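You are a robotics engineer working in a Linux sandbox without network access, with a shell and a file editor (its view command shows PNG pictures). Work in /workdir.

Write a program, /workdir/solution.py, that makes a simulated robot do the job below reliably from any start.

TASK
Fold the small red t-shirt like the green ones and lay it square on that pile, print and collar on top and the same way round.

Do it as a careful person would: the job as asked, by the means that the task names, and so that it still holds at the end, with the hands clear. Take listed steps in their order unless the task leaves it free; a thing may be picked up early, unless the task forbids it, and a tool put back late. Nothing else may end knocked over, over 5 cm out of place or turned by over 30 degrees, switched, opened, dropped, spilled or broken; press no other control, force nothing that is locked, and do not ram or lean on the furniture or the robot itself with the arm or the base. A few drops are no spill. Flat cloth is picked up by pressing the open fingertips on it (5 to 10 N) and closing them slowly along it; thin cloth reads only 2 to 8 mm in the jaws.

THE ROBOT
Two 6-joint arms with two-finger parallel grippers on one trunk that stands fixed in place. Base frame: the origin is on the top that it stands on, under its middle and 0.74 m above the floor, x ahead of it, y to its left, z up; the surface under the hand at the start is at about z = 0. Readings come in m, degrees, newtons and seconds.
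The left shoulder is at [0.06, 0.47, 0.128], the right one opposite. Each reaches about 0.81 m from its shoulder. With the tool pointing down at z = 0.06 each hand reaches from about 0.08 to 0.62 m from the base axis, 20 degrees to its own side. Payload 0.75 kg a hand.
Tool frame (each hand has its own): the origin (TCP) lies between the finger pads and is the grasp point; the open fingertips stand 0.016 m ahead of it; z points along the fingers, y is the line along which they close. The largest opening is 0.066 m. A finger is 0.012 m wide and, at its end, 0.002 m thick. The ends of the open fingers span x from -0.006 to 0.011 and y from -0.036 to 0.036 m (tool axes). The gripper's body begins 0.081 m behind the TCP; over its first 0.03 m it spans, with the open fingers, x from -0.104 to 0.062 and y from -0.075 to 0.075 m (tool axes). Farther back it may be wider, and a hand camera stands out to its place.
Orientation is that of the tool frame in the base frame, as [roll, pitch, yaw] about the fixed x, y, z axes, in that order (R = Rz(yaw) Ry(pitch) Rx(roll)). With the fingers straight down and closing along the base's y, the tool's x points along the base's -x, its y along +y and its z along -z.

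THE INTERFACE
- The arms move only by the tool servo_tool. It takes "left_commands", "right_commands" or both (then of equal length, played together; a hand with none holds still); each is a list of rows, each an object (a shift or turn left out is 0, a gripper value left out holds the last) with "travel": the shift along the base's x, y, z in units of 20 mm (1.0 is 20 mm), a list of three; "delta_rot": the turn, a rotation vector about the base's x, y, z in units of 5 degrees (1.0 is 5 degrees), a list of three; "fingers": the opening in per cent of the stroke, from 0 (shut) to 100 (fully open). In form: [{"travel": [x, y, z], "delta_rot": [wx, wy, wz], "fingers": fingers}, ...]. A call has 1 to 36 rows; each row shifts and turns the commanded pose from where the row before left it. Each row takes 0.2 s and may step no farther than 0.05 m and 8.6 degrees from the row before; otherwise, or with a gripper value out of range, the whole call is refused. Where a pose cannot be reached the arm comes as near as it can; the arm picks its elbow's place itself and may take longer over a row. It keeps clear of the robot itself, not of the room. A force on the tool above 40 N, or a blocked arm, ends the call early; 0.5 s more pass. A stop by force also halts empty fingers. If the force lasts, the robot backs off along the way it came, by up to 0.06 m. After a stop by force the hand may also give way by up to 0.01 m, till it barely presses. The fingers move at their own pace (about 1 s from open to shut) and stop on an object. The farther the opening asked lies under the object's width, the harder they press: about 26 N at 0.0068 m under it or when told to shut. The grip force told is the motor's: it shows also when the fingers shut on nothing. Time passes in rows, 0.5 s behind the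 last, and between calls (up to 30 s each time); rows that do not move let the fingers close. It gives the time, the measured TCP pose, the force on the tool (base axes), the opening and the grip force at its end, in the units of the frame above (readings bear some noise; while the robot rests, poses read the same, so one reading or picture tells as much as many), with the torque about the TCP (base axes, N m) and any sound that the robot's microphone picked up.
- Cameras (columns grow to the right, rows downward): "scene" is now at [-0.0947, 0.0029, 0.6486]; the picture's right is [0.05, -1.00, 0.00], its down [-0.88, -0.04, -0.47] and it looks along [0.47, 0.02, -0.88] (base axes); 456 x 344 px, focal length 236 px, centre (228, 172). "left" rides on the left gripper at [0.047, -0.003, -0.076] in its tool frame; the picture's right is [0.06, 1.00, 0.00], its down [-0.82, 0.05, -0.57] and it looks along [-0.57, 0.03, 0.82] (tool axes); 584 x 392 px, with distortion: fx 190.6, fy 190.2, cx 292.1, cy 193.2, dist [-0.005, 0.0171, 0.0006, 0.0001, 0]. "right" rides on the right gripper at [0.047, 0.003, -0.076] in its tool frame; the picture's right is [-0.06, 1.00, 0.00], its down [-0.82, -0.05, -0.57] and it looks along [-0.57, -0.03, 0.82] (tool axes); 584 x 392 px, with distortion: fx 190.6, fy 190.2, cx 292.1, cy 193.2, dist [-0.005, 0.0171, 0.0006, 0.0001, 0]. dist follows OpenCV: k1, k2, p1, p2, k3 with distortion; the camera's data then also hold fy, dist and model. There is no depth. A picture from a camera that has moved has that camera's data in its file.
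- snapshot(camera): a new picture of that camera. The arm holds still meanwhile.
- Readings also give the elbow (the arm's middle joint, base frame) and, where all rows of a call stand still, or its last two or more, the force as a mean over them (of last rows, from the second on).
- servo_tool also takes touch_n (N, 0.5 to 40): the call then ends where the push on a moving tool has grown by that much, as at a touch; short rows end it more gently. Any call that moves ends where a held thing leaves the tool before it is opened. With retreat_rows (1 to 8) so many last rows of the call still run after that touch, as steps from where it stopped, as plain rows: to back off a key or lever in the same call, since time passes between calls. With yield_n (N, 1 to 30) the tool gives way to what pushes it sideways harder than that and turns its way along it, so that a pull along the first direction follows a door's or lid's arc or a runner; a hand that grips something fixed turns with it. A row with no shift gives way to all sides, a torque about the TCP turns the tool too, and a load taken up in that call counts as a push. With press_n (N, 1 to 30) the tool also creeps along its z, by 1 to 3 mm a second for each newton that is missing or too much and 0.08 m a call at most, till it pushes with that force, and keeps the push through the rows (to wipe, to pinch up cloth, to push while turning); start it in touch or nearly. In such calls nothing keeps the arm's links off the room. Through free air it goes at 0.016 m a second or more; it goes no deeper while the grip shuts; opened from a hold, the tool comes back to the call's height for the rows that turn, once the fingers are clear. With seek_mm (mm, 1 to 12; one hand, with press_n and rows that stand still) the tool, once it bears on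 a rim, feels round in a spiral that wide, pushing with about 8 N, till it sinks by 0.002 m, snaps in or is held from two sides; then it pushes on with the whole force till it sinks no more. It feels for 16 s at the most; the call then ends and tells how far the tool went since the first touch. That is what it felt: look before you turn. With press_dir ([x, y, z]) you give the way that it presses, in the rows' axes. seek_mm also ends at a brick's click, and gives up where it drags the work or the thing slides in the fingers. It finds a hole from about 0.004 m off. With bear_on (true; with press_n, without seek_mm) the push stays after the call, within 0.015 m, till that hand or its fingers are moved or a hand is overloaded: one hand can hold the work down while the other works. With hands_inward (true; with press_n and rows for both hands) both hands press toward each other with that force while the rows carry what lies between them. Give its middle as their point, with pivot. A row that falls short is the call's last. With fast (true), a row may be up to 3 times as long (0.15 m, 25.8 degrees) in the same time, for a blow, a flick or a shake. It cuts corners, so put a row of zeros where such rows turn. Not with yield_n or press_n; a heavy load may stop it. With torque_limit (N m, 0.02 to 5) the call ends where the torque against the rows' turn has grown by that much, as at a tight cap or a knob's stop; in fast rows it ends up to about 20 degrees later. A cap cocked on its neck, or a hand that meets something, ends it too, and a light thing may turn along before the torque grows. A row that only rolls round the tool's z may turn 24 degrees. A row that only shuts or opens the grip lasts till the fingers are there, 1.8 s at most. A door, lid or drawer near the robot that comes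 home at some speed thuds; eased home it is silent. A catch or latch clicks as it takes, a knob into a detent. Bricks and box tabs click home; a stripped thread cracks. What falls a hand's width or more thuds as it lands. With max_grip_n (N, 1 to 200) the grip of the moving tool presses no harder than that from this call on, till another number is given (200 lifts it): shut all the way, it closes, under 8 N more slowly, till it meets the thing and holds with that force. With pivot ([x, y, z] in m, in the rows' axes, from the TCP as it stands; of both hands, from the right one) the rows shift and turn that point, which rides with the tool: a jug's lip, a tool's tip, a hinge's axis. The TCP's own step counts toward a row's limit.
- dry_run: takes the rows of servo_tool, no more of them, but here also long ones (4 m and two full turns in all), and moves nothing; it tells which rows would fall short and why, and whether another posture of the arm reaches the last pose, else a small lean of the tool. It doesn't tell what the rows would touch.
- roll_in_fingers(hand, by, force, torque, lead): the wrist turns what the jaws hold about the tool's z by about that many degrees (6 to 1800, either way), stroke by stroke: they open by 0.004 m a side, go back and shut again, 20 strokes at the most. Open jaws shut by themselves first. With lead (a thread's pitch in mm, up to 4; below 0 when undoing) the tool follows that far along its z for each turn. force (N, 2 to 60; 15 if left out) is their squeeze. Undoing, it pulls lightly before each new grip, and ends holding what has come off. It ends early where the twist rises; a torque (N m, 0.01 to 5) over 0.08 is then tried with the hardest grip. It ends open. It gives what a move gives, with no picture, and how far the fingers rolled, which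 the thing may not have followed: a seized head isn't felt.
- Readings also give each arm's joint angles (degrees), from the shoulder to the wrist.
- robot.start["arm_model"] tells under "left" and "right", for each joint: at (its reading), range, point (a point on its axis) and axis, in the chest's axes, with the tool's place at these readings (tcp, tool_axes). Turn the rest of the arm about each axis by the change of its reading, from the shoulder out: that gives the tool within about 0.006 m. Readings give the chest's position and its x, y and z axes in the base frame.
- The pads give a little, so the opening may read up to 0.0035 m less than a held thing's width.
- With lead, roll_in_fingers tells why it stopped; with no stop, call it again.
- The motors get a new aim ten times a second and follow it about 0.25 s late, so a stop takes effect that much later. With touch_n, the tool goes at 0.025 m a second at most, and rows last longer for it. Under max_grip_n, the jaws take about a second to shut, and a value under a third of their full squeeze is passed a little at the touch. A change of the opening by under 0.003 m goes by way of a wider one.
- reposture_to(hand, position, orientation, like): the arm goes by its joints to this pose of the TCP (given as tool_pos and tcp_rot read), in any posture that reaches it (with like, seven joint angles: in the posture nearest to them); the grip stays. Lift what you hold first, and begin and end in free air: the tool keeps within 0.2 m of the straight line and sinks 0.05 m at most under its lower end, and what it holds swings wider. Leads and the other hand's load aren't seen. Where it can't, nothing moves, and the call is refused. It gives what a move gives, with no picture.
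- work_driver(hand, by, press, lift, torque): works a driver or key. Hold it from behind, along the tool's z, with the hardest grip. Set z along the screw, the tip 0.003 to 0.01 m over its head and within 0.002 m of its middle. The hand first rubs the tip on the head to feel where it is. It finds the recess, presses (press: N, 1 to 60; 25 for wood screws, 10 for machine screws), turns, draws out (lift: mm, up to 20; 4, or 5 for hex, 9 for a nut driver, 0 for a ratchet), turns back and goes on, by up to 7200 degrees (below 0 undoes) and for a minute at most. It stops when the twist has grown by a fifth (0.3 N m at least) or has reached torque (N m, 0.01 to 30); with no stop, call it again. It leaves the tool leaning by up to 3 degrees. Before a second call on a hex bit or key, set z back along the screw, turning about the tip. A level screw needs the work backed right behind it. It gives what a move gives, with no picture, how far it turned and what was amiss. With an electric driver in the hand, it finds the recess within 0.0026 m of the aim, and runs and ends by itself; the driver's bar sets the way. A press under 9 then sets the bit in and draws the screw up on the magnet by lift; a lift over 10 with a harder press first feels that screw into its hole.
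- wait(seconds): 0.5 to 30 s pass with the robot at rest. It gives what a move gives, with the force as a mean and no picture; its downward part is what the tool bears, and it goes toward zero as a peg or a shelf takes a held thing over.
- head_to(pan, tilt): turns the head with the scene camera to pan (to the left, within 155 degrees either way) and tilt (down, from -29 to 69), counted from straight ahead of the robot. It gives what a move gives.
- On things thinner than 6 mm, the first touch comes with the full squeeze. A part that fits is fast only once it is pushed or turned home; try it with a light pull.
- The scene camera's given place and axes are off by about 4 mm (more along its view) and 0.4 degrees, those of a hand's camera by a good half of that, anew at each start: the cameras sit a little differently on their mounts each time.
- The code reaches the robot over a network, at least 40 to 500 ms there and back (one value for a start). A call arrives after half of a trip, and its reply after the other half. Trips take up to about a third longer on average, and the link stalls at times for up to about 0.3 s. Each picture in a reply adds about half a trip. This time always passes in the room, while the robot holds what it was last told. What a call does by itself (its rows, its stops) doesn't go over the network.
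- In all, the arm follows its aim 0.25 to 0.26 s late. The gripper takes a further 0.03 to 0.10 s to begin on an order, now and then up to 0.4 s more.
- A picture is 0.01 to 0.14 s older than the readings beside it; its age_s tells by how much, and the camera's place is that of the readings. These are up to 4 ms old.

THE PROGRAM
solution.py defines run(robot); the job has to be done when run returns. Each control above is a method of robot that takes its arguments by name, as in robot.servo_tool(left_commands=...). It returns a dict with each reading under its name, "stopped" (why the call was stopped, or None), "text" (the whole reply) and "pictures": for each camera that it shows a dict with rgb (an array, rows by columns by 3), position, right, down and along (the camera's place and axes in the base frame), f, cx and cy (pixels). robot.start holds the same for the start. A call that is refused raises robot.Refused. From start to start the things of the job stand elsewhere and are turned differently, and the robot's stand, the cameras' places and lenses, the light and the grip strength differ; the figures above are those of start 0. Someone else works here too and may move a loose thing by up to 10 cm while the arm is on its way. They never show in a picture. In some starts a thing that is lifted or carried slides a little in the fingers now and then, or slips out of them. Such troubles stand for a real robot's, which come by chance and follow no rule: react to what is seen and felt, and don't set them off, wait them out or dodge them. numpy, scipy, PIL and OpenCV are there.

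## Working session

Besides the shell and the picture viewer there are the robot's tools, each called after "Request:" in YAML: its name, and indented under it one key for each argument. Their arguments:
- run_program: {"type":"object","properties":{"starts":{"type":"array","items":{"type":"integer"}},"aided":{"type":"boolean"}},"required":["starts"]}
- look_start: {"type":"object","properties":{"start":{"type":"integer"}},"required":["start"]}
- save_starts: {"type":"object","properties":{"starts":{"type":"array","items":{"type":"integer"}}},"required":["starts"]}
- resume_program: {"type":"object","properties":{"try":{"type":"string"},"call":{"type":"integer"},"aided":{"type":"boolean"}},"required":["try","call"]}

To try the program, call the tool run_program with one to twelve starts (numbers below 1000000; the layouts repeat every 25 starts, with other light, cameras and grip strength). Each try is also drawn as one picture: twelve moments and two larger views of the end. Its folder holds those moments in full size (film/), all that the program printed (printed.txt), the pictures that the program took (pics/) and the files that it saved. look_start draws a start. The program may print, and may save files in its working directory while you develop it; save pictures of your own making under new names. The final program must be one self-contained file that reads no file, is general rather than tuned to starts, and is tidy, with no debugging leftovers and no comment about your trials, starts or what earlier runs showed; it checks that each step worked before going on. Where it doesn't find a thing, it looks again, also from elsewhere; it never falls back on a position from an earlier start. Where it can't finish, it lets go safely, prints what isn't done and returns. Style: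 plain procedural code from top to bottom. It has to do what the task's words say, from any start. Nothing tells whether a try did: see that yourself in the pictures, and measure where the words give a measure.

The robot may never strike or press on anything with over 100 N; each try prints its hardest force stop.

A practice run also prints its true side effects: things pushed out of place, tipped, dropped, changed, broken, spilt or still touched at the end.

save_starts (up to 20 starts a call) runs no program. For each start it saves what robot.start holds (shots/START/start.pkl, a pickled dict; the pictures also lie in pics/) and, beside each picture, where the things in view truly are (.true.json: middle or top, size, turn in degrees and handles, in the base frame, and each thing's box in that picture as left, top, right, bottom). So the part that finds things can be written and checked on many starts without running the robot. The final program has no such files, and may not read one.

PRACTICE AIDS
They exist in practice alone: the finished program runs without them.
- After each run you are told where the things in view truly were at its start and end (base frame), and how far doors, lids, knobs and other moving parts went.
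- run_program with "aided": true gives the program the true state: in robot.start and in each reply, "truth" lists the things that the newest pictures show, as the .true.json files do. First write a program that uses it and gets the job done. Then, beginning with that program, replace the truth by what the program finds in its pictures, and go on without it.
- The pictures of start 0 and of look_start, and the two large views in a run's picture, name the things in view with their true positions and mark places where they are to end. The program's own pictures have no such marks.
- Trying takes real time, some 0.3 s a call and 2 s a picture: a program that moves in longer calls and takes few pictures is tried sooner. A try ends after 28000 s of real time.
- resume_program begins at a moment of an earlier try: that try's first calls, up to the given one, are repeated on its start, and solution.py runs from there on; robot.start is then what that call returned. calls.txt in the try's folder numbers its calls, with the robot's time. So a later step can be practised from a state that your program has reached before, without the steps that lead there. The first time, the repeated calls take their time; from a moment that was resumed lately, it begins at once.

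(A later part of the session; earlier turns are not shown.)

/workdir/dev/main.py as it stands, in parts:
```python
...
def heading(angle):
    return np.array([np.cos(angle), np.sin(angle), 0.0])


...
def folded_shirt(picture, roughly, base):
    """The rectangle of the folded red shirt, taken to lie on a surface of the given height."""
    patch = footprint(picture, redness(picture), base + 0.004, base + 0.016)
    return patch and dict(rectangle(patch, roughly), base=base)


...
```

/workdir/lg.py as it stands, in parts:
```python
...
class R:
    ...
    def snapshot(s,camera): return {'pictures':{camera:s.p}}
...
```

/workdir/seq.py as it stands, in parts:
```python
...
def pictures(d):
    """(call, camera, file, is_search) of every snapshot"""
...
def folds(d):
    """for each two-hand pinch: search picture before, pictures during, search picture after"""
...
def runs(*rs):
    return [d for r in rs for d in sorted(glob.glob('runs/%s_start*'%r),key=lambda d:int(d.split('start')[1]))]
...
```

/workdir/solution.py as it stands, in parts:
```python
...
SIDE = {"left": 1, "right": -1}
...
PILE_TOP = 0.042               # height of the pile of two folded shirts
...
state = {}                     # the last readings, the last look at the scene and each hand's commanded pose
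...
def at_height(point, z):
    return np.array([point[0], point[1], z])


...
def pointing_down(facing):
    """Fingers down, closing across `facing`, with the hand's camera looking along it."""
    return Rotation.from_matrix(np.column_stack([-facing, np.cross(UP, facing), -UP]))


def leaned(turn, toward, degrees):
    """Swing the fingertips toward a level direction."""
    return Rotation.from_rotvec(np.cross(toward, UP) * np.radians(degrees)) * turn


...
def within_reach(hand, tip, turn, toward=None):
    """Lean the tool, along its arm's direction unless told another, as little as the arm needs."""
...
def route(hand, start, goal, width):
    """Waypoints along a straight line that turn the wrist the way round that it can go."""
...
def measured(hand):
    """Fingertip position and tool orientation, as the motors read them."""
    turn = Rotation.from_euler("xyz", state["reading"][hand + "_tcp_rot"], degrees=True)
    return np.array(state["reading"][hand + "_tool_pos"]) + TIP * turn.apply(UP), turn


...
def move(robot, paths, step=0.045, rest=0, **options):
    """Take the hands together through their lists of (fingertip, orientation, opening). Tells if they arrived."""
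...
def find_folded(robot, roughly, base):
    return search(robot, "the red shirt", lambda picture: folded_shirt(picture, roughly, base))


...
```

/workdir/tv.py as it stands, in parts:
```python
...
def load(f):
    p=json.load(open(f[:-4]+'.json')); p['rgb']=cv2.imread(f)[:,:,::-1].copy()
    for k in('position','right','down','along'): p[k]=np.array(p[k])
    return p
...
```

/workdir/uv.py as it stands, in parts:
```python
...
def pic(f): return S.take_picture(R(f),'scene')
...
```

```bash
cd /workdir && python3 uv.py 4 046 && cp pics/m.png pics/u046.png && python3 uw.py 046; cp pics/m.png pics/w046.png; cat seq.py; cat uw.py
```

```text
046_start1012 along 0 across -2 ang -0.1 | L 230/213 W 184/179 The shirt lies folded on the pile.
046_start1013 along 2 across -1 ang -0.7 | L 216/208 W 177/175 The shirt lies folded on the pile.
046_start1014 along -3 across -1 ang -3.4 | L 218/212 W 199/178 The shirt lies folded on the pile.
046_start1015 along 5 across 7 ang 1.4 | L 228/214 W 191/180 The shirt lies folded on the pile.
046_start1016 along 1 across 1 ang -1.9 | L 214/208 W 189/176 The shirt lies folded on the pile.
046_start1017 along 7 across 8 ang -1.1 | L 223/213 W 204/179 The shirt lies folded on the pile.
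046_start1018 along 0 across 2 ang -0.2 | L 217/211 W 210/176 The shirt lies folded on the pile.
046_start1019 along -3 across -5 ang -3.2 | L 229/213 W 191/180 The shirt lies folded on the pile.
046_start1020 along -1 across 0 ang -0.1 | L 216/211 W 185/176 The shirt lies folded on the pile.
046_start1021 along 1 across 2 ang 2.7 | L 222/213 W 194/178 The shirt lies folded on the pile.
046_start1022 along 5 across 5 ang 2.1 | L 220/207 W 195/177 The shirt lies folded on the pile.
046_start1023 along 4 across 1 ang -1.1 | L 228/215 W 187/180 The shirt lies folded on the pile.
from uv import *
def pictures(d):
    """(call, camera, file, is_search) of every snapshot"""
    calls=[l.split()[-1] for l in open(d+'/calls.txt') if l[0].isdigit()]
    fs=sorted(glob.glob(d+'/pics/*.png'))[3:]; out=[]; k=0; parked=False
    for i,c in enumerate(calls):
        if c=='snapshot':
            out.append((i+1,fs[k].split('_')[-1][:-4],fs[k],parked)); k+=1
        elif c!='head_to': parked=c=='reposture_to'
    return out
def patch(f,h):
    p=pic(f); S.state['scene']=p
    return S.patch_of(S.from_above(p,S.redness(p),h),h)
def folds(d):
    """for each two-hand pinch: search picture before, pictures during, search picture after"""
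    P=pictures(d); out=[]; cur=[]; last=None
    for p in P:
        if p[3]:
            if any(q[1]=='right' for q in cur): out.append((last,cur,p))
            cur=[]; last=p
        else: cur.append(p)
    return out
def runs(*rs):
    return [d for r in rs for d in sorted(glob.glob('runs/%s_start*'%r),key=lambda d:int(d.split('start')[1]))]
def view(p,mid,along,z,u0,u1,v,res=0.001):
    across=np.cross(S.UP,along); V,U=np.meshgrid(v-res*np.arange(int(round(2*v/res))),u1-res*np.arange(int(round((u1-u0)/res))))
    P=mid+U[...,None]*along+V[...,None]*across; P[...,2]=z
    uv=rect.project(p,P).astype(np.float32); im=cv2.remap(p['rgb'],uv[...,0],uv[...,1],cv2.INTER_CUBIC).clip(0,255)
    return (255*(im/im.max())**0.75).astype(np.uint8)[:,:,::-1].copy()
from seq import *
ims=[]
for d in runs(sys.argv[1]):
    s=d.split('start')[1]
    if sys.argv[2:] and s not in sys.argv[2:]: continue
    b,dur,a=folds(d)[-1]
    im=np.vstack([view(pic(b[2]),np.zeros(3),S.heading(0),0.005,0.11,0.62,0.135,0.00104),view(pic(a[2]),np.zeros(3),S.heading(0),0.015,0.36,0.65,0.135,0.00104)])
    cv2.putText(im,s,(4,16),0,0.6,(255,255,255),2); ims.append(im)
while len(ims)>6 and len(ims)%6: ims.append(0*ims[0])
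cv2.imwrite('pics/m.png',np.vstack([np.hstack(ims[i:i+6]) for i in range(0,len(ims),6)]))
```

View /workdir/pics/u046.png

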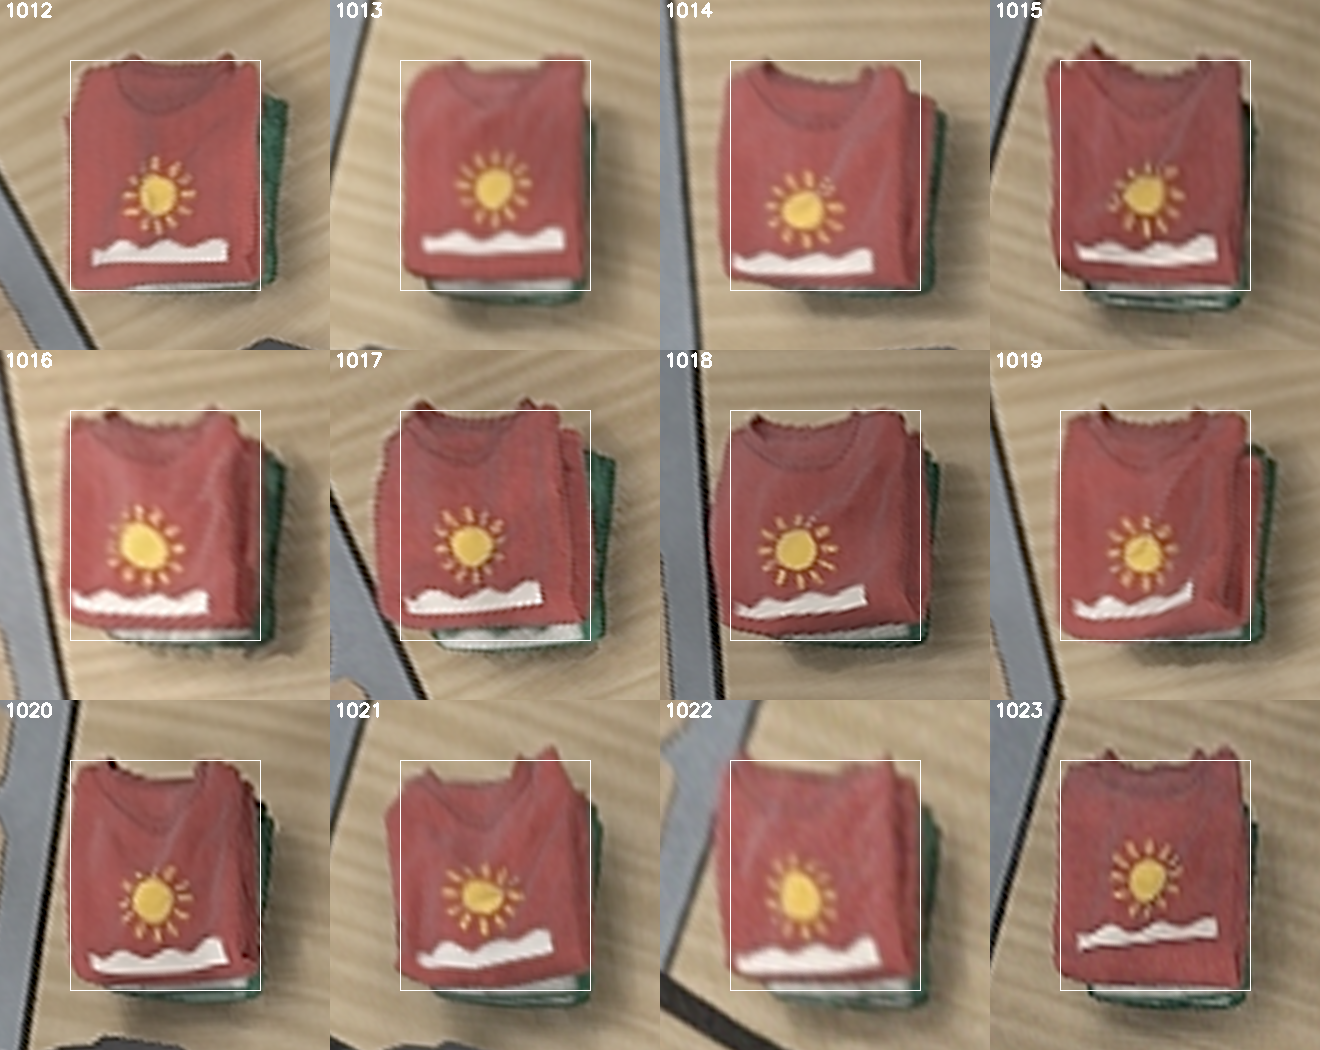

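```bash
cd /workdir && cat > pk.py <<'EOF'
from seq import *
for d in runs(*sys.argv[1:]):
    F=folds(d); P=pictures(d)
    k=S.folded_shirt(pic(F[-1][2][2]),S.heading(0),0)
    print(d.split('start')[1],'two-hand pinches',len(F),'pack W %d L %d'%(1000*k['width'],1000*k['length']),''.join({'scene':'S' if p[3] else 's','left':'l','right':'r'}[p[1]] for p in P))
EOF
python3 pk.py 046; ls runs/046_start1018 runs/046_start1018/film; python3 -c "
from PIL import Image
import glob
for f in sorted(glob.glob('runs/046_start1018/film/*'))+['runs/046_start1018/film.png']: print(f,Image.open(f).size)"
```

```text
1012 two-hand pinches 3 pack W 193 L 226 SSsSsrlsssSsSsrlsssSSsSslrsSSSSSsSSSsSSSslsssssssS
1013 two-hand pinches 3 pack W 181 L 218 SSsSsrlsssSsSsrlsssSSsSslrsSSSSSsSSSslsssssssS
1014 two-hand pinches 3 pack W 185 L 215 SSsSslrsssSsSslrsssSSsSslrsSSSSSsSSSslsssssssS
1015 two-hand pinches 3 pack W 187 L 220 SSsSsrlsssSsSsrlsssSSsSslrsSSSSSsSSSsSSSslsssssssS
1016 two-hand pinches 3 pack W 181 L 212 SSsSslrsssSsSslrsssSSsSslrsSSSSSsSSSslsssssssS
1017 two-hand pinches 3 pack W 190 L 224 SSsSsrlsssSsSsrlsssSSsSslrsSSSSSsSSSslsssssssS
1018 two-hand pinches 3 pack W 193 L 215 SSsSslrsssSsSslrsssSSsSslrsSSSSSsSSSslsssssssS
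1019 two-hand pinches 3 pack W 183 L 218 SSsSslrsssSsSslrsssSSsSslrsSSSSSsSSSslsssssssS
1020 two-hand pinches 3 pack W 183 L 219 SSsSslrsssSsSslrsssSSsSslrsSSSSSsSSSslsssssssS
1021 two-hand pinches 3 pack W 184 L 220 SSsSslrsssSsSslrsssSSsSslrsSSSSSsSSSslsssssssS
1022 two-hand pinches 3 pack W 180 L 214 SSsSslrsssSsSslrsssSSsSslrsSSSSSsSSSslsssssssS
1023 two-hand pinches 4 pack W 182 L 228 SSsSsrlsssSsSsrlsssSSsSslrsSslrsSSSSSsSSSslsssssssS
runs/046_start1018:
calls.txt
film
film.png
pics
printed.txt
solution.py

runs/046_start1018/film:
00_0s.png
01_24s.png
02_45s.png
03_66s.png
04_90s.png
05_113s.png
06_147s.png
07_161s.png
08_188s.png
09_194s.png
10_199s.png
11_210s.png
runs/046_start1018/film/00_0s.png (640, 400)
runs/046_start1018/film/01_24s.png (640, 400)
runs/046_start1018/film/02_45s.png (640, 400)
runs/046_start1018/film/03_66s.png (640, 400)
runs/046_start1018/film/04_90s.png (640, 400)
runs/046_start1018/film/05_113s.png (640, 400)
runs/046_start1018/film/06_147s.png (640, 400)
runs/046_start1018/film/07_161s.png (640, 400)
runs/046_start1018/film/08_188s.png (640, 400)
runs/046_start1018/film/09_194s.png (640, 400)
runs/046_start1018/film/10_199s.png (640, 400)
runs/046_start1018/film/11_210s.png (640, 400)
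runs/046_start1018/film.png (1280, 1000)
```

View /workdir/pics/w046.png

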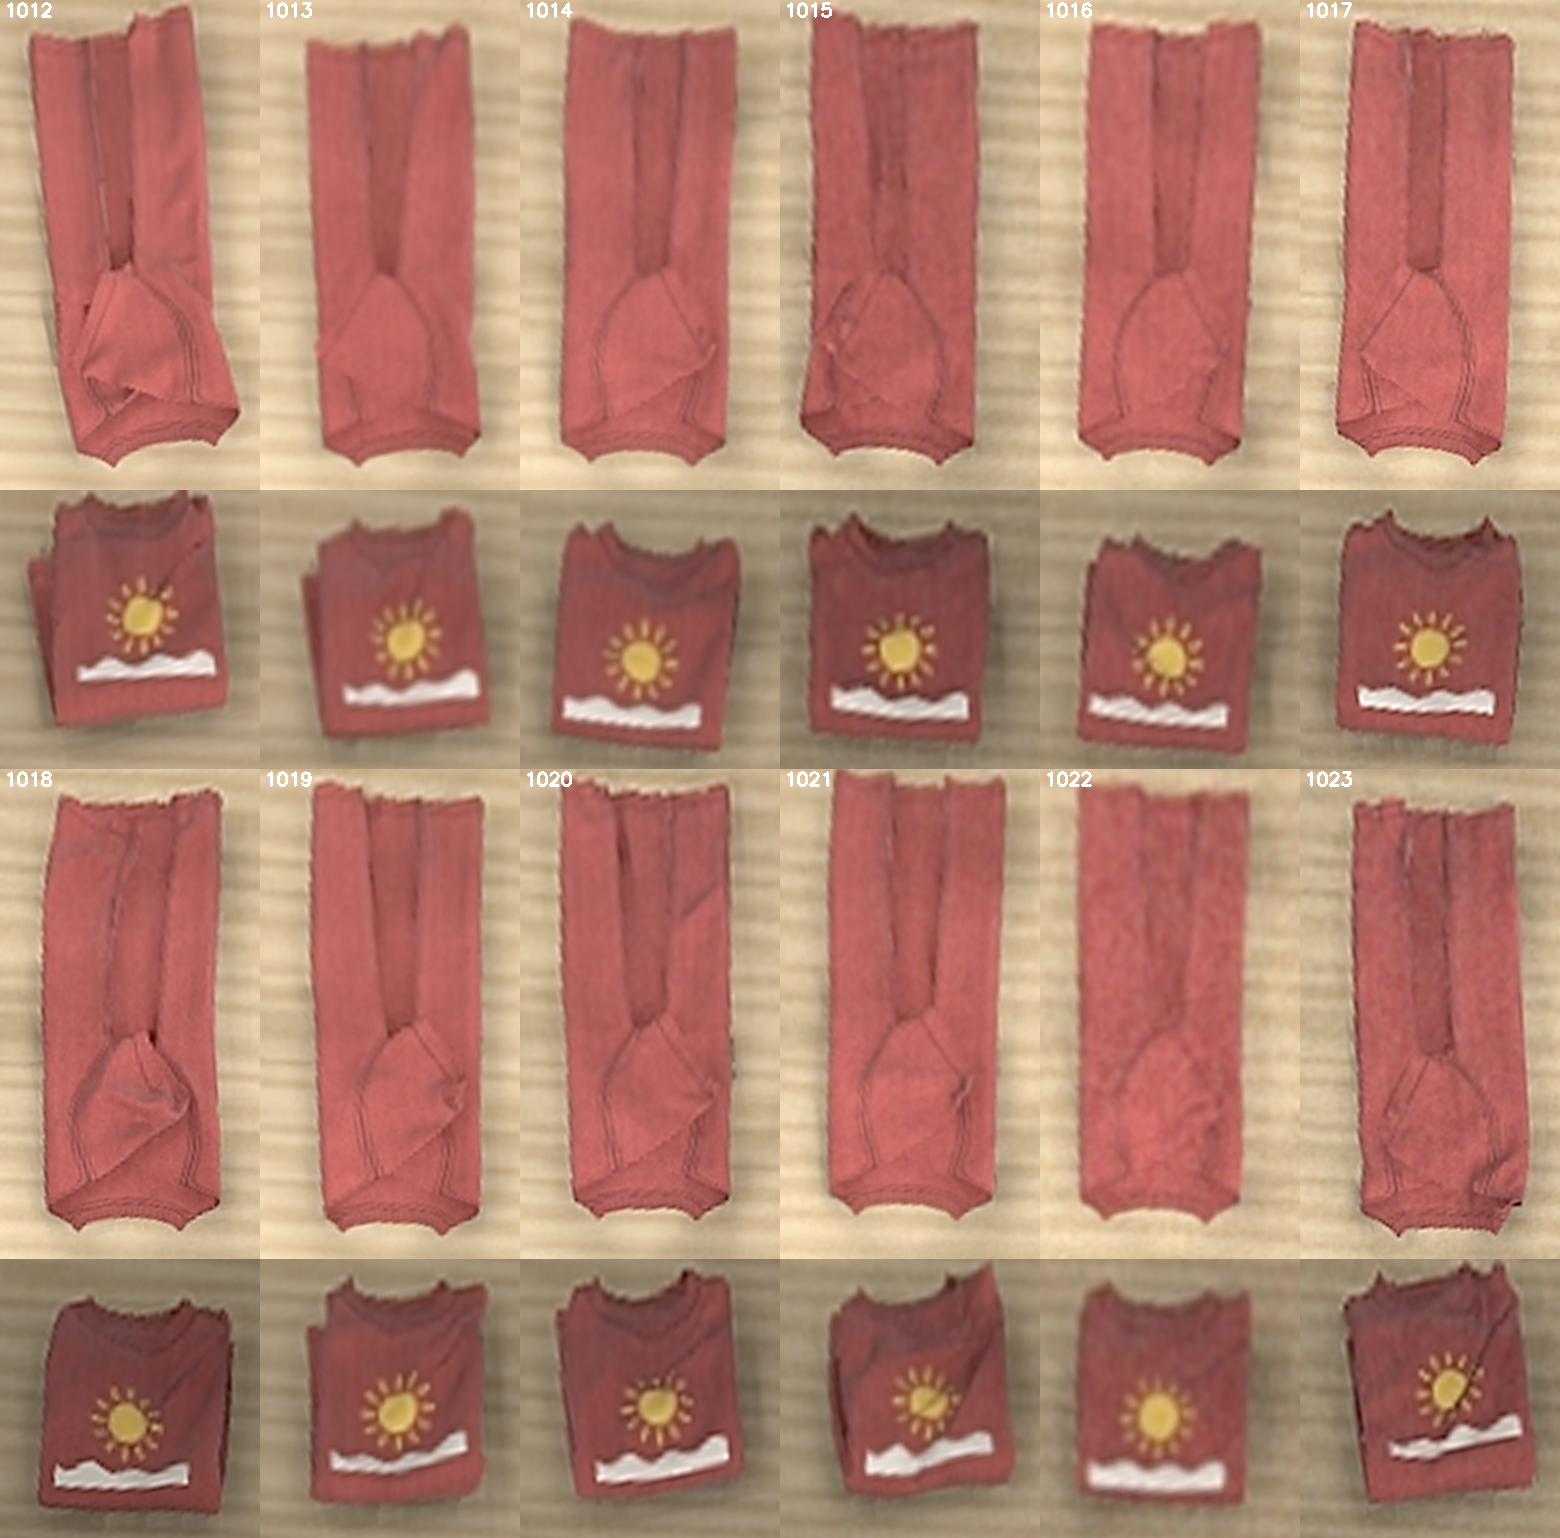

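View /workdir/runs/046_start1018/film.png

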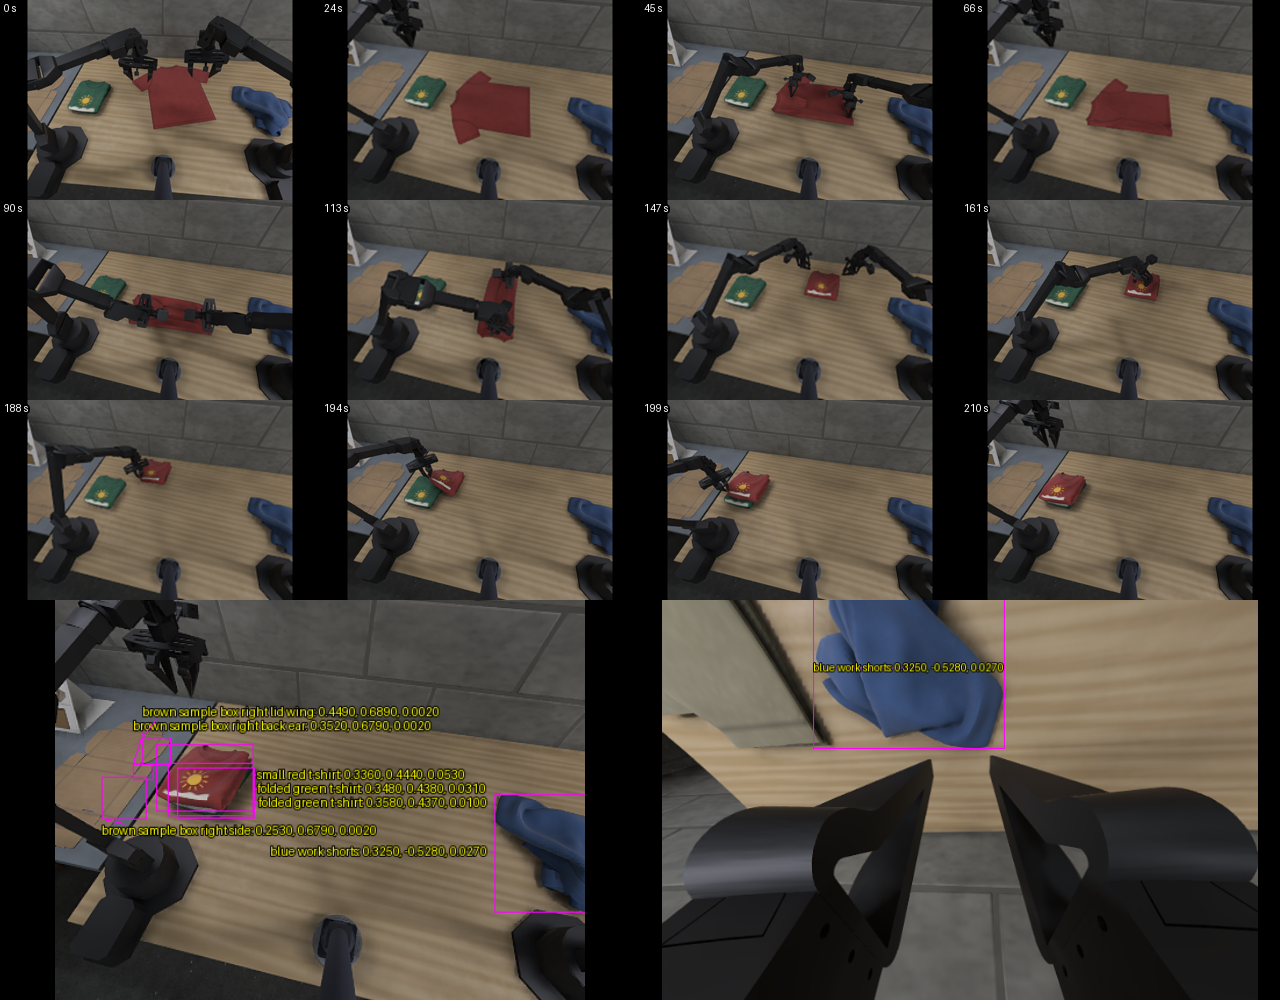

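```bash
cd /workdir && cat > fz.py <<'EOF'
import sys,glob,cv2,numpy as np
ims=[]
for d in sorted(glob.glob('runs/%s_start*'%sys.argv[1])):
    im=cv2.imread(sorted(glob.glob(d+'/film/*'))[-1]); b,g,r=cv2.split(im.astype(np.float32))
    m=((r>1.9*g)&(r>50)).astype(np.uint8); n,l,st,c=cv2.connectedComponentsWithStats(m); k=1+st[1:,4].argmax(); x,y=c[k]
    cr=cv2.getRectSubPix(im,(130,110),(float(x),float(y+5))); cr=cv2.resize(cr,None,fx=3,fy=3,interpolation=cv2.INTER_CUBIC)
    cr=(255*(cr/cr.max())**0.7).astype(np.uint8); cv2.putText(cr,d.split('start')[1],(4,18),0,0.6,(255,255,255),2); ims.append(cr)
while len(ims)%4: ims.append(0*ims[0])
cv2.imwrite('pics/m.png',np.vstack([np.hstack(ims[i:i+4]) for i in range(0,len(ims),4)]))
EOF
python3 fz.py 046; cat runs/046_start1023/calls.txt | sed -n 75,115p
```

```text
75 114.3 s snapshot
76 116.2 s servo_tool
77 117.0 s servo_tool
78 117.9 s servo_tool
79 125.9 s servo_tool
80 126.0 s snapshot
81 127.4 s servo_tool
82 128.2 s servo_tool
83 129.0 s servo_tool
84 136.0 s servo_tool
85 140.0 s servo_tool
86 140.8 s reposture_to
87 141.7 s reposture_to
88 141.7 s snapshot
89 146.0 s servo_tool
90 146.1 s snapshot
91 146.3 s snapshot
92 146.5 s snapshot
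93 148.4 s servo_tool
94 149.2 s servo_tool
95 150.0 s servo_tool
96 152.5 s servo_tool
97 153.8 s servo_tool
98 155.1 s servo_tool
99 156.5 s servo_tool
100 158.1 s servo_tool
101 158.2 s snapshot
102 162.5 s servo_tool
103 163.3 s servo_tool
104 165.7 s servo_tool
105 170.0 s servo_tool
106 170.9 s reposture_to
107 171.7 s reposture_to
108 171.8 s snapshot
109 172.0 s snapshot
110 172.2 s snapshot
111 172.5 s snapshot
112 172.7 s snapshot
113 177.2 s servo_tool
114 177.2 s snapshot
115 178.5 s servo_tool
```

View /workdir/pics/m.png

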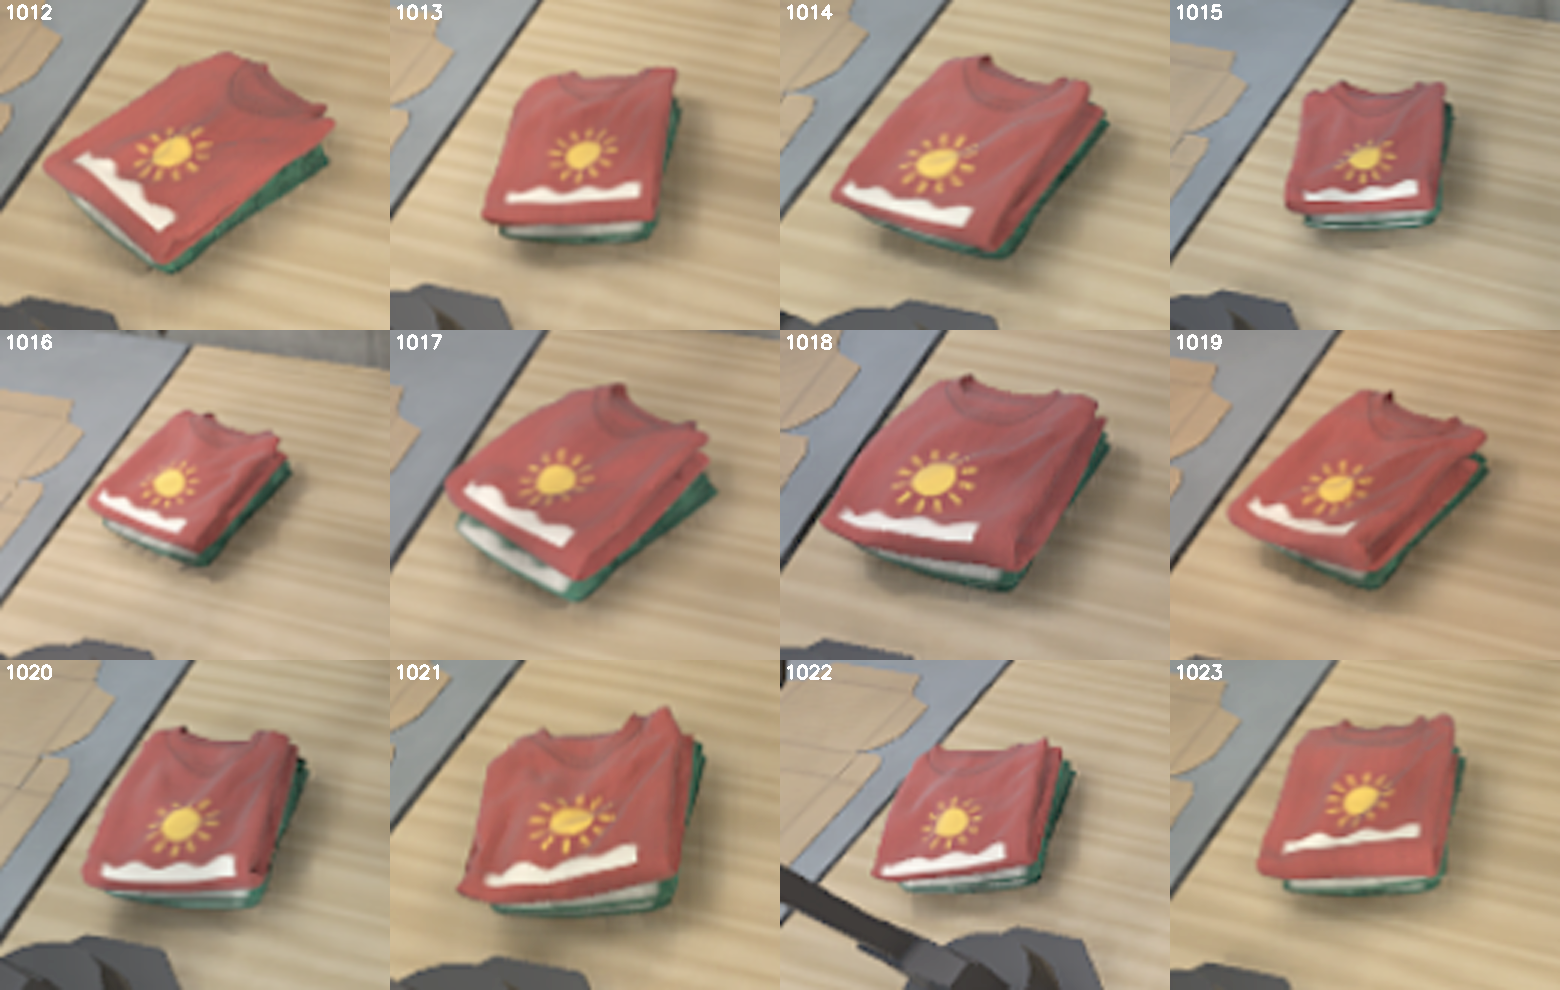

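```bash
cd /workdir && cat dev/dbg.py dev/var.py; cat iv.py; cat iv2.py | head -40; tail -2 runs/046_start1021/calls.txt; cmp runs/046_start1021/solution.py dev/final_046.py && echo same
```

```text
# ---- development only
import os, time, pickle
_log=open('log.txt','w'); _t0=time.time(); _n=[0]; _rec=[]
def log(*a):
    print(*a,file=_log,flush=True)
class _Spy:
    def __init__(s,r): s._r=r; s.start=r.start; s.Refused=r.Refused
    def __getattr__(s,n):
        f=getattr(s._r,n)
        def g(**k):
            r=f(**k); _n[0]+=1
            ex=[l for l in r['text'].split('\n') if not l.startswith(('left','right','chest','head','clock','taken','stops so'))]
            m='#%d %s t=%s real=%d'%(_n[0],n,r.get('clock'),time.time()-_t0)
            if n=='snapshot':
                m+=' '+k['camera']; _rec.append((_n[0],k['camera'],r['pictures'][k['camera']],{a:b for a,b in state['reading'].items() if a!='pictures'},r.get('truth')))
            for h in SIDE:
                if h+'_commands' in k or k.get('hand')==h:
                    R=Rotation.from_euler('xyz',r[h+'_tcp_rot'],degrees=True); tip=np.array(r[h+'_tool_pos'])+TIP*R.apply(UP)
                    m+=' | %s n=%d tip %s lag %s F %s w %.1f'%(h[0],len(k.get(h+'_commands',[])),np.round(tip*1000).astype(int),np.round((tip-state[h][0])*1000).astype(int),r[h+'_contact_force'],r[h+'_width']*1000)
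            log(m,*ex)
            return r
        return g
_run=run
def run(robot):
    log(os.getcwd())
    try: _run(_Spy(robot))
    except Exception:
        import traceback; log(traceback.format_exc()); print(traceback.format_exc()[-300:])
    finally: pickle.dump(_rec,open('rec.pkl','wb'))


P={}
def variant(robot):
    k=int(os.getcwd().split('start')[-1])%25
    P.update(apart=[0.007,0.011][k%2],rows=[12,24][k//2%2],tight=0.008,nudge=[6,9,13][k%3])
    log('variant',k,P)
def brief(n,d):
    log(n.upper(),d['middle'][:2].round(3),'ang %.1f'%np.degrees(bearing(d['along'])),{k:round(float(v),3) for k,v in d.items() if np.ndim(v)==0 and k not in('height','top')})
def inspect(robot,pack):
    c=pack['middle']; f=pack['along']
    tip=at_height(c,0.30)-0.01*f
    goal=(tip,within_reach('left',tip,leaned(pointing_down(f),f,-6)))
    move(robot,{'left':route('left',state['left'],goal,0.066)}); take_picture(robot,'left')
    park(robot)
# iv.py cols RUN [starts]: last left-hand picture (inspection), rectified from above
import sys,glob,pickle,cv2,numpy as np
n=int(sys.argv[1]); ims=[]; W=1600//n; S=0.30
for run in sys.argv[2].split(','):
 for d in sorted(glob.glob(f'runs/{run}_start*'),key=lambda s:int(s.split('start')[-1])):
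    s=d.split('start')[-1]
    if len(sys.argv)>3 and s not in sys.argv[3:]: continue
    R=pickle.load(open(d+'/rec.pkl','rb')); p=[r for r in R if r[1]=='left'][-1][2]
    K=np.array([[p['f'],0,p['cx']],[0,p['fy'],p['cy']],[0,0,1]]); M=np.array([p['right'],p['down'],p['along']]); o=np.array(p['position'])
    f=p['rgb'].astype(float); m=np.argwhere((f[...,0]-2*f[...,1]+np.minimum(f[...,1],f[...,2]))/(f[...,0]+15)>0.3)[:,::-1]
    ray=np.c_[(m-K[:2,2])/p['f'],np.ones(len(m))]@M; q=o+ray*(0.06-o[2])/ray[:,2:]; c=np.percentile(q,[1,99],axis=0).mean(0)
    gc=np.array([*M[0][:2],0]); gc/=np.linalg.norm(gc); gc*=np.sign(gc[1]); ga=np.cross(gc,[0,0,1])
    t=np.linspace(S/2,-S/2,W); P=(c+t[:,None,None]*ga+t[None,:,None]*gc-o)@M.T
    uv=(P[...,:2]/P[...,2:]*p['f']+K[:2,2]).astype(np.float32); i=cv2.remap(p['rgb'],uv,None,cv2.INTER_CUBIC)[:,:,::-1]
    i=np.clip(i*(190/np.percentile(i[...,2],75)),0,255).astype(np.uint8); cv2.putText(i,'s'+s,(5,16),0,0.5,(255,0,0),1); ims.append(i)
while len(ims)%n: ims.append(ims[0]*0)
cv2.imwrite('/workdir/pics/m.png',np.vstack([np.hstack(ims[i:i+n]) for i in range(0,len(ims),n)]))
# iv2.py cols RUN starts: every inspection picture, rectified from above
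import sys,glob,pickle,cv2,numpy as np
n=int(sys.argv[1]); ims=[]; W=380; S=0.30
for s in sys.argv[3:]:
  d=f'runs/{sys.argv[2]}_start{s}'
  R=pickle.load(open(d+'/rec.pkl','rb'))
  L=[r for r in R if r[1]=='left' and r[3]['left_tool_pos'][2]>0.25]
  for r in L:
    p=r[2]
    K=np.array([[p['f'],0,p['cx']],[0,p['fy'],p['cy']],[0,0,1]]); M=np.array([p['right'],p['down'],p['along']]); o=np.array(p['position'])
    f=p['rgb'].astype(float); m=np.argwhere((f[...,0]-2*f[...,1]+np.minimum(f[...,1],f[...,2]))/(f[...,0]+15)>0.3)[:,::-1]
    ray=np.c_[(m-K[:2,2])/p['f'],np.ones(len(m))]@M; q=o+ray*(0.06-o[2])/ray[:,2:]; c=np.percentile(q,[1,99],axis=0).mean(0)
    gc=np.array([*M[0][:2],0]); gc/=np.linalg.norm(gc); gc*=np.sign(gc[1]); ga=np.cross(gc,[0,0,1])
    t=np.linspace(S/2,-S/2,W); P=(c+t[:,None,None]*ga+t[None,:,None]*gc-o)@M.T
    uv=(P[...,:2]/P[...,2:]*p['f']+K[:2,2]).astype(np.float32); i=cv2.remap(p['rgb'],uv,None,cv2.INTER_CUBIC)[:,:,::-1]
    i=np.clip(i*(190/np.percentile(i[...,2],75)),0,255).astype(np.uint8); cv2.putText(i,'s%s #%d'%(s,r[0]),(5,16),0,0.5,(255,0,0),1); ims.append(i)
  while len(ims)%n: ims.append(ims[0]*0)
cv2.imwrite('/workdir/pics/m.png',np.vstack([np.hstack(ims[i:i+n]) for i in range(0,len(ims),n)]))
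128 222.1 s reposture_to
129 222.4 s snapshot
same
```

```bash
cd /workdir && cat > dev/insp.py <<'EOF'


def run(robot):
    import pickle
    state["reading"] = robot.wait(seconds=0.5)
    state["shoulder"] = {hand: np.array([0.06, side * 0.47, 0.128]) for hand, side in SIDE.items()}
    if "arm_model" in robot.start:
        state["shoulder"] = {hand: np.add(state["reading"]["chest position"], robot.start["arm_model"][hand]["point"][1]) for hand in SIDE}
    state.update({hand: measured(hand) for hand in SIDE})
    pack = find_folded(robot, heading(0), PILE_TOP)
    c, f = pack["middle"], pack["along"]
    rec = []
    for aside in (0.12, -0.12, 0):
        tip = at_height(c, 0.27) + 0.02 * f + aside * pack["across"]
        goal = (tip, within_reach("left", tip, leaned(pointing_down(f), f, -12)))
        move(robot, {"left": route("left", state["left"], goal, 0.066)[3::4]})
        r = robot.snapshot(camera="left")
        rec.append((len(rec), "left", r["pictures"]["left"], {a: b for a, b in state["reading"].items() if a != "pictures"}, r.get("truth")))
    pickle.dump(rec, open("rec.pkl", "wb"))
EOF
cat dev/final_046.py dev/insp.py > solution.py; python3 -m py_compile solution.py
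```

```text
(no output)
```

Request:
resume_program:
  try: "046_start1021"
  call: 129
  aided: true

```text
start 1021: the program ran to its end; ended at 232 s after 8 calls; force stops 0; side effects: none; picture: runs/047_start1021/film.png
truly, at the start (base frame, m): small red t-shirt middle [0.388, 0.063, 0.002], its own corners (two of the hem, then the upper outer ends) [[0.147, -0.09, 0.002], [0.167, 0.243, 0.002], [0.518, 0.308, 0.003], [0.488, -0.196, 0.003]], the middle of its top edge [0.591, 0.051, 0.002], 100% lying open; folded green t-shirt middle [0.32, 0.481, 0.031], turned -73.0 degrees; folded green t-shirt middle [0.33, 0.492, 0.01], turned -75.0 degrees; blue work shorts middle [0.325, -0.428, 0.027], its own corners (two of the hem, then the upper outer ends) [[0.363, -0.385, 0.002], [0.236, -0.39, 0.001], [0.295, -0.388, 0.013], [0.325, -0.339, 0.001]], the middle of its top edge [0.184, -0.404, 0.034], 24% lying open
truly, at the end (base frame, m): small red t-shirt middle [0.303, 0.482, 0.055], its own corners (two of the hem, then the upper outer ends) [[0.383, 0.543, 0.052], [0.399, 0.482, 0.056], [0.325, 0.539, 0.052], [0.254, 0.466, 0.058]], the middle of its top edge [0.407, 0.522, 0.043], 27% lying open; folded green t-shirt middle [0.32, 0.481, 0.031], turned -73.0 degrees; folded green t-shirt middle [0.33, 0.492, 0.01], turned -75.0 degrees; blue work shorts middle [0.325, -0.428, 0.027], its own corners (two of the hem, then the upper outer ends) [[0.363, -0.385, 0.002], [0.236, -0.39, 0.001], [0.295, -0.388, 0.013], [0.325, -0.339, 0.001]], the middle of its top edge [0.184, -0.404, 0.034], 24% lying open; brown sample box right back ear middle [0.352, 0.779, 0.002], turned to 0.0 degrees (shut 90.0, open 0.0);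 brown sample box right side middle [0.253, 0.779, 0.002], turned to 0.0 degrees (shut 90.0, open 0.0); brown sample box right lid wing middle [0.449, 0.789, 0.002], turned to 0.0 degrees (shut 90.0, open 0.0); brown sample box right front ear middle [0.153, 0.779, 0.002], turned to -0.0 degrees (shut 90.0, open 0.0)
truly, parts that move: brown sample box right lid wing turns from 90 (shut) to 0 (open) degrees: 0 at the start, 0 to 0 on the way, 0 at the end; brown sample box right back ear turns from 90 (shut) to 0 (open) degrees: 0 at the start, 0 to 0 on the way, 0 at the end; brown sample box right side turns from 90 (shut) to 0 (open) degrees: 0 at the start, 0 to 0 on the way, 0 at the end; brown sample box back wall turns from 90 (shut) to 0 (open) degrees: -0 at the start, -0 to -0 on the way, -0 at the end; brown sample box lid turns from 90 (shut) to 0 (open) degrees: 0 at the start, 0 to 0 on the way, 0 at the end; brown sample box right front ear turns from 90 (shut) to 0 (open) degrees: -0 at the start, -0 to -0 on the way, -0 at the end; brown sample box front wall turns from 90 (shut) to 0 (open) degrees: -0 at the start, -0 to -0 on the way, -0 at the end; brown sample box wall top turns from 90 (shut) to 0 (open) degrees: -0 at the start, -0 to -0 on the way, -0 at the end
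```

```bash
cd /workdir && cat > iw.py <<'EOF'
# iw.py dirs: the three inspection pictures, rectified from above, with the box of the last
import sys,pickle,cv2,numpy as np
rows=[]; W=500; S=0.35
for d in sys.argv[1:]:
    ims=[]
    for r in pickle.load(open(d+'/rec.pkl','rb')):
        p=r[2]; K=np.array([p['cx'],p['cy']]); M=np.array([p['right'],p['down'],p['along']]); o=np.array(p['position'])
        f=p['rgb'].astype(np.float32); sc=(f[...,0]-2*f[...,1]+np.minimum(f[...,1],f[...,2]))/(f[...,0]+15)
        n,l,st,_=cv2.connectedComponentsWithStats(cv2.morphologyEx((sc>0.25).astype(np.uint8),cv2.MORPH_OPEN,np.ones((3,3)))); m=np.argwhere(l==1+st[1:,4].argmax())[:,::-1]
        ray=np.c_[(m-K)/p['f'],np.ones(len(m))]@M; q=o+ray*(0.056-o[2])/ray[:,2:]; c=np.percentile(q,[1,99],axis=0).mean(0)
        gc=np.array([*M[0][:2],0]); gc/=np.linalg.norm(gc); gc*=np.sign(gc[1]); ga=np.cross(gc,[0,0,1])
        t=np.linspace(S/2,-S/2,W); P=(c+t[:,None,None]*ga+t[None,:,None]*gc-o)@M.T
        uv=(P[...,:2]/P[...,2:]*p['f']+K).astype(np.float32); i=cv2.remap(p['rgb'],uv,None,cv2.INTER_CUBIC)[:,:,::-1]
        mk=cv2.morphologyEx((cv2.remap(sc,uv,None,cv2.INTER_LINEAR)>0.22).astype(np.uint8),cv2.MORPH_OPEN,np.ones((5,5)))
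        ct=max(cv2.findContours(mk,0,1)[0],key=cv2.contourArea); b=cv2.minAreaRect(ct); w,h=sorted(np.array(b[1])*S/W*1000)
        i=np.clip(i*(190/np.percentile(i[...,2],75)),0,255).astype(np.uint8).copy()
        if r[0]==2: cv2.polylines(i,[cv2.boxPoints(b).astype(np.int32)],True,(255,255,255),1); print(d,'box %d x %d fill %.2f'%(w,h,cv2.contourArea(ct)/np.prod(b[1])))
        cv2.putText(i,d.split('start')[1],(5,16),0,0.5,(255,0,0),1); ims.append(i)
    rows.append(np.hstack([ims[0],ims[2],ims[1]]))
cv2.imwrite('pics/m.png',np.vstack(rows))
EOF
python3 iw.py runs/047_start1021
```

```text
runs/047_start1021 box 191 x 222 fill 0.82
```

View /workdir/pics/m.png

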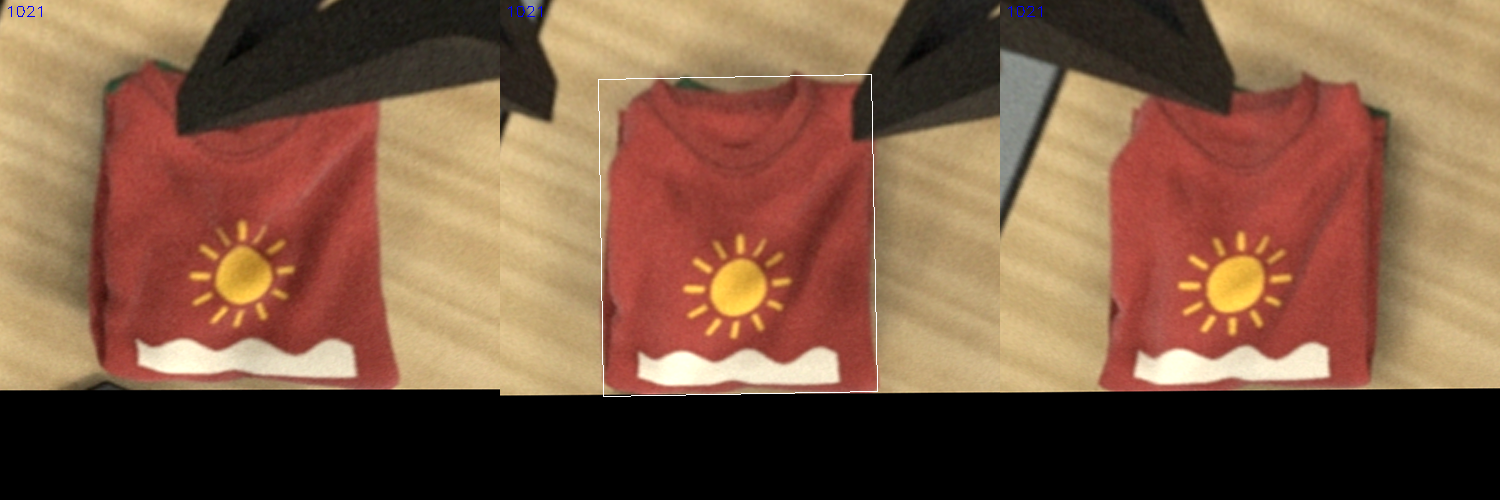

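```bash
cd /workdir && sed -i 's/at_height(c, 0.27) + 0.02 \* f/at_height(c, 0.30) + 0.005 * f/; s/f, -12)/f, -9)/' dev/insp.py && cat dev/final_046.py dev/insp.py > solution.py; python3 -m py_compile solution.py
```

```text
(no output)
```

Request:
resume_program:
  try: "046_start1018"
  call: 129
  aided: true

```text
start 1018: the program ran to its end; ended at 218 s after 8 calls; force stops 0; side effects: none; picture: runs/048_start1018/film.png
truly, at the start (base frame, m): small red t-shirt middle [0.44, -0.052, 0.002], its own corners (two of the hem, then the upper outer ends) [[0.253, -0.267, 0.002], [0.177, 0.058, 0.002], [0.494, 0.22, 0.003], [0.609, -0.271, 0.003]], the middle of its top edge [0.637, -0.005, 0.002], 100% lying open; folded green t-shirt middle [0.348, 0.438, 0.031], turned -93.0 degrees; folded green t-shirt middle [0.358, 0.437, 0.01], turned -96.0 degrees
truly, at the end (base frame, m): small red t-shirt middle [0.336, 0.444, 0.053], its own corners (two of the hem, then the upper outer ends) [[0.413, 0.443, 0.05], [0.428, 0.383, 0.051], [0.376, 0.466, 0.057], [0.313, 0.427, 0.047]], the middle of its top edge [0.451, 0.451, 0.043], 30% lying open; folded green t-shirt middle [0.348, 0.438, 0.031], turned -93.0 degrees; folded green t-shirt middle [0.358, 0.437, 0.01], turned -96.0 degrees; blue work shorts middle [0.325, -0.528, 0.027], its own corners (two of the hem, then the upper outer ends) [[0.363, -0.485, 0.002], [0.236, -0.49, 0.001], [0.295, -0.488, 0.013], [0.325, -0.439, 0.001]], the middle of its top edge [0.184, -0.504, 0.034], 24% lying open; brown sample box right back ear middle [0.352, 0.679, 0.002], turned to 0.0 degrees (shut 90.0, open 0.0); brown sample box right side middle [0.253, 0.679, 0.002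], turned to 0.0 degrees (shut 90.0, open 0.0); brown sample box right lid wing middle [0.449, 0.689, 0.002], turned to 0.0 degrees (shut 90.0, open 0.0); brown sample box right front ear middle [0.153, 0.679, 0.002], turned to -0.0 degrees (shut 90.0, open 0.0)
truly, parts that move: brown sample box right back ear turns from 90 (shut) to 0 (open) degrees: 0 at the start, 0 to 0 on the way, 0 at the end; brown sample box right lid wing turns from 90 (shut) to 0 (open) degrees: 0 at the start, 0 to 0 on the way, 0 at the end; brown sample box right side turns from 90 (shut) to 0 (open) degrees: 0 at the start, 0 to 0 on the way, 0 at the end; brown sample box right front ear turns from 90 (shut) to 0 (open) degrees: -0 at the start, -0 to -0 on the way, -0 at the end; brown sample box lid turns from 90 (shut) to 0 (open) degrees: 0 at the start, 0 to 0 on the way, 0 at the end; brown sample box back wall turns from 90 (shut) to 0 (open) degrees: -0 at the start, -0 to -0 on the way, -0 at the end; brown sample box lid flap turns from 90 (shut) to 0 (open) degrees: 0 at the start, 0 to 0 on the way, 0 at the end; brown sample box front wall turns from 90 (shut) to 0 (open) degrees: -0 at the start, -0 to -0 on the way, -0 at the end
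```

Request:
resume_program:
  try: "046_start1017"
  call: 136
  aided: true

```text
start 1017: the program ran to its end; ended at 240 s after 8 calls; force stops 0; side effects: none; picture: runs/049_start1017/film.png
truly, at the start (base frame, m): small red t-shirt middle [0.449, -0.099, 0.002], its own corners (two of the hem, then the upper outer ends) [[0.239, -0.292, 0.002], [0.199, 0.038, 0.002], [0.533, 0.165, 0.003], [0.593, -0.336, 0.003]], the middle of its top edge [0.65, -0.075, 0.002], 100% lying open; folded green t-shirt middle [0.422, 0.372, 0.031], turned -114.0 degrees; folded green t-shirt middle [0.431, 0.376, 0.01], turned -116.0 degrees; blue work shorts middle [0.325, -0.578, 0.027], its own corners (two of the hem, then the upper outer ends) [[0.363, -0.535, 0.002], [0.236, -0.54, 0.001], [0.296, -0.537, 0.013], [0.325, -0.489, 0.001]], the middle of its top edge [0.184, -0.554, 0.034], 24% lying open
truly, at the end (base frame, m): small red t-shirt middle [0.425, 0.383, 0.053], its own corners (two of the hem, then the upper outer ends) [[0.517, 0.373, 0.051], [0.491, 0.322, 0.05], [0.47, 0.413, 0.051], [0.451, 0.335, 0.055]], the middle of its top edge [0.531, 0.343, 0.04], 29% lying open; folded green t-shirt middle [0.415, 0.379, 0.031], turned -111.0 degrees; folded green t-shirt middle [0.43, 0.378, 0.01], turned -116.0 degrees; blue work shorts middle [0.325, -0.578, 0.027], its own corners (two of the hem, then the upper outer ends) [[0.363, -0.535, 0.002], [0.236, -0.54, 0.001], [0.296, -0.537, 0.013], [0.325, -0.489, 0.001]], the middle of its top edge [0.184, -0.554, 0.034], 24% lying open; brown sample box right lid wing middle [0.448, 0.64, 0.002], turned to 0.0 degrees (shut 90.0, open 0.0); brown sample box right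 back ear middle [0.351, 0.629, 0.002], turned to 0.0 degrees (shut 90.0, open 0.0); brown sample box right side middle [0.253, 0.629, 0.002], turned to 0.0 degrees (shut 90.0, open 0.0)
truly, parts that move: brown sample box right lid wing turns from 90 (shut) to 0 (open) degrees: 0 at the start, 0 to 0 on the way, 0 at the end; brown sample box lid turns from 90 (shut) to 0 (open) degrees: 0 at the start, 0 to 0 on the way, 0 at the end; brown sample box right back ear turns from 90 (shut) to 0 (open) degrees: 0 at the start, 0 to 0 on the way, 0 at the end; brown sample box right side turns from 90 (shut) to 0 (open) degrees: 0 at the start, 0 to 0 on the way, 0 at the end; brown sample box right front ear turns from 90 (shut) to 0 (open) degrees: -0 at the start, -0 to -0 on the way, -0 at the end; brown sample box lid flap turns from 90 (shut) to 0 (open) degrees: 0 at the start, 0 to 0 on the way, 0 at the end; brown sample box back wall turns from 90 (shut) to 0 (open) degrees: -0 at the start, -0 to -0 on the way, -0 at the end
```

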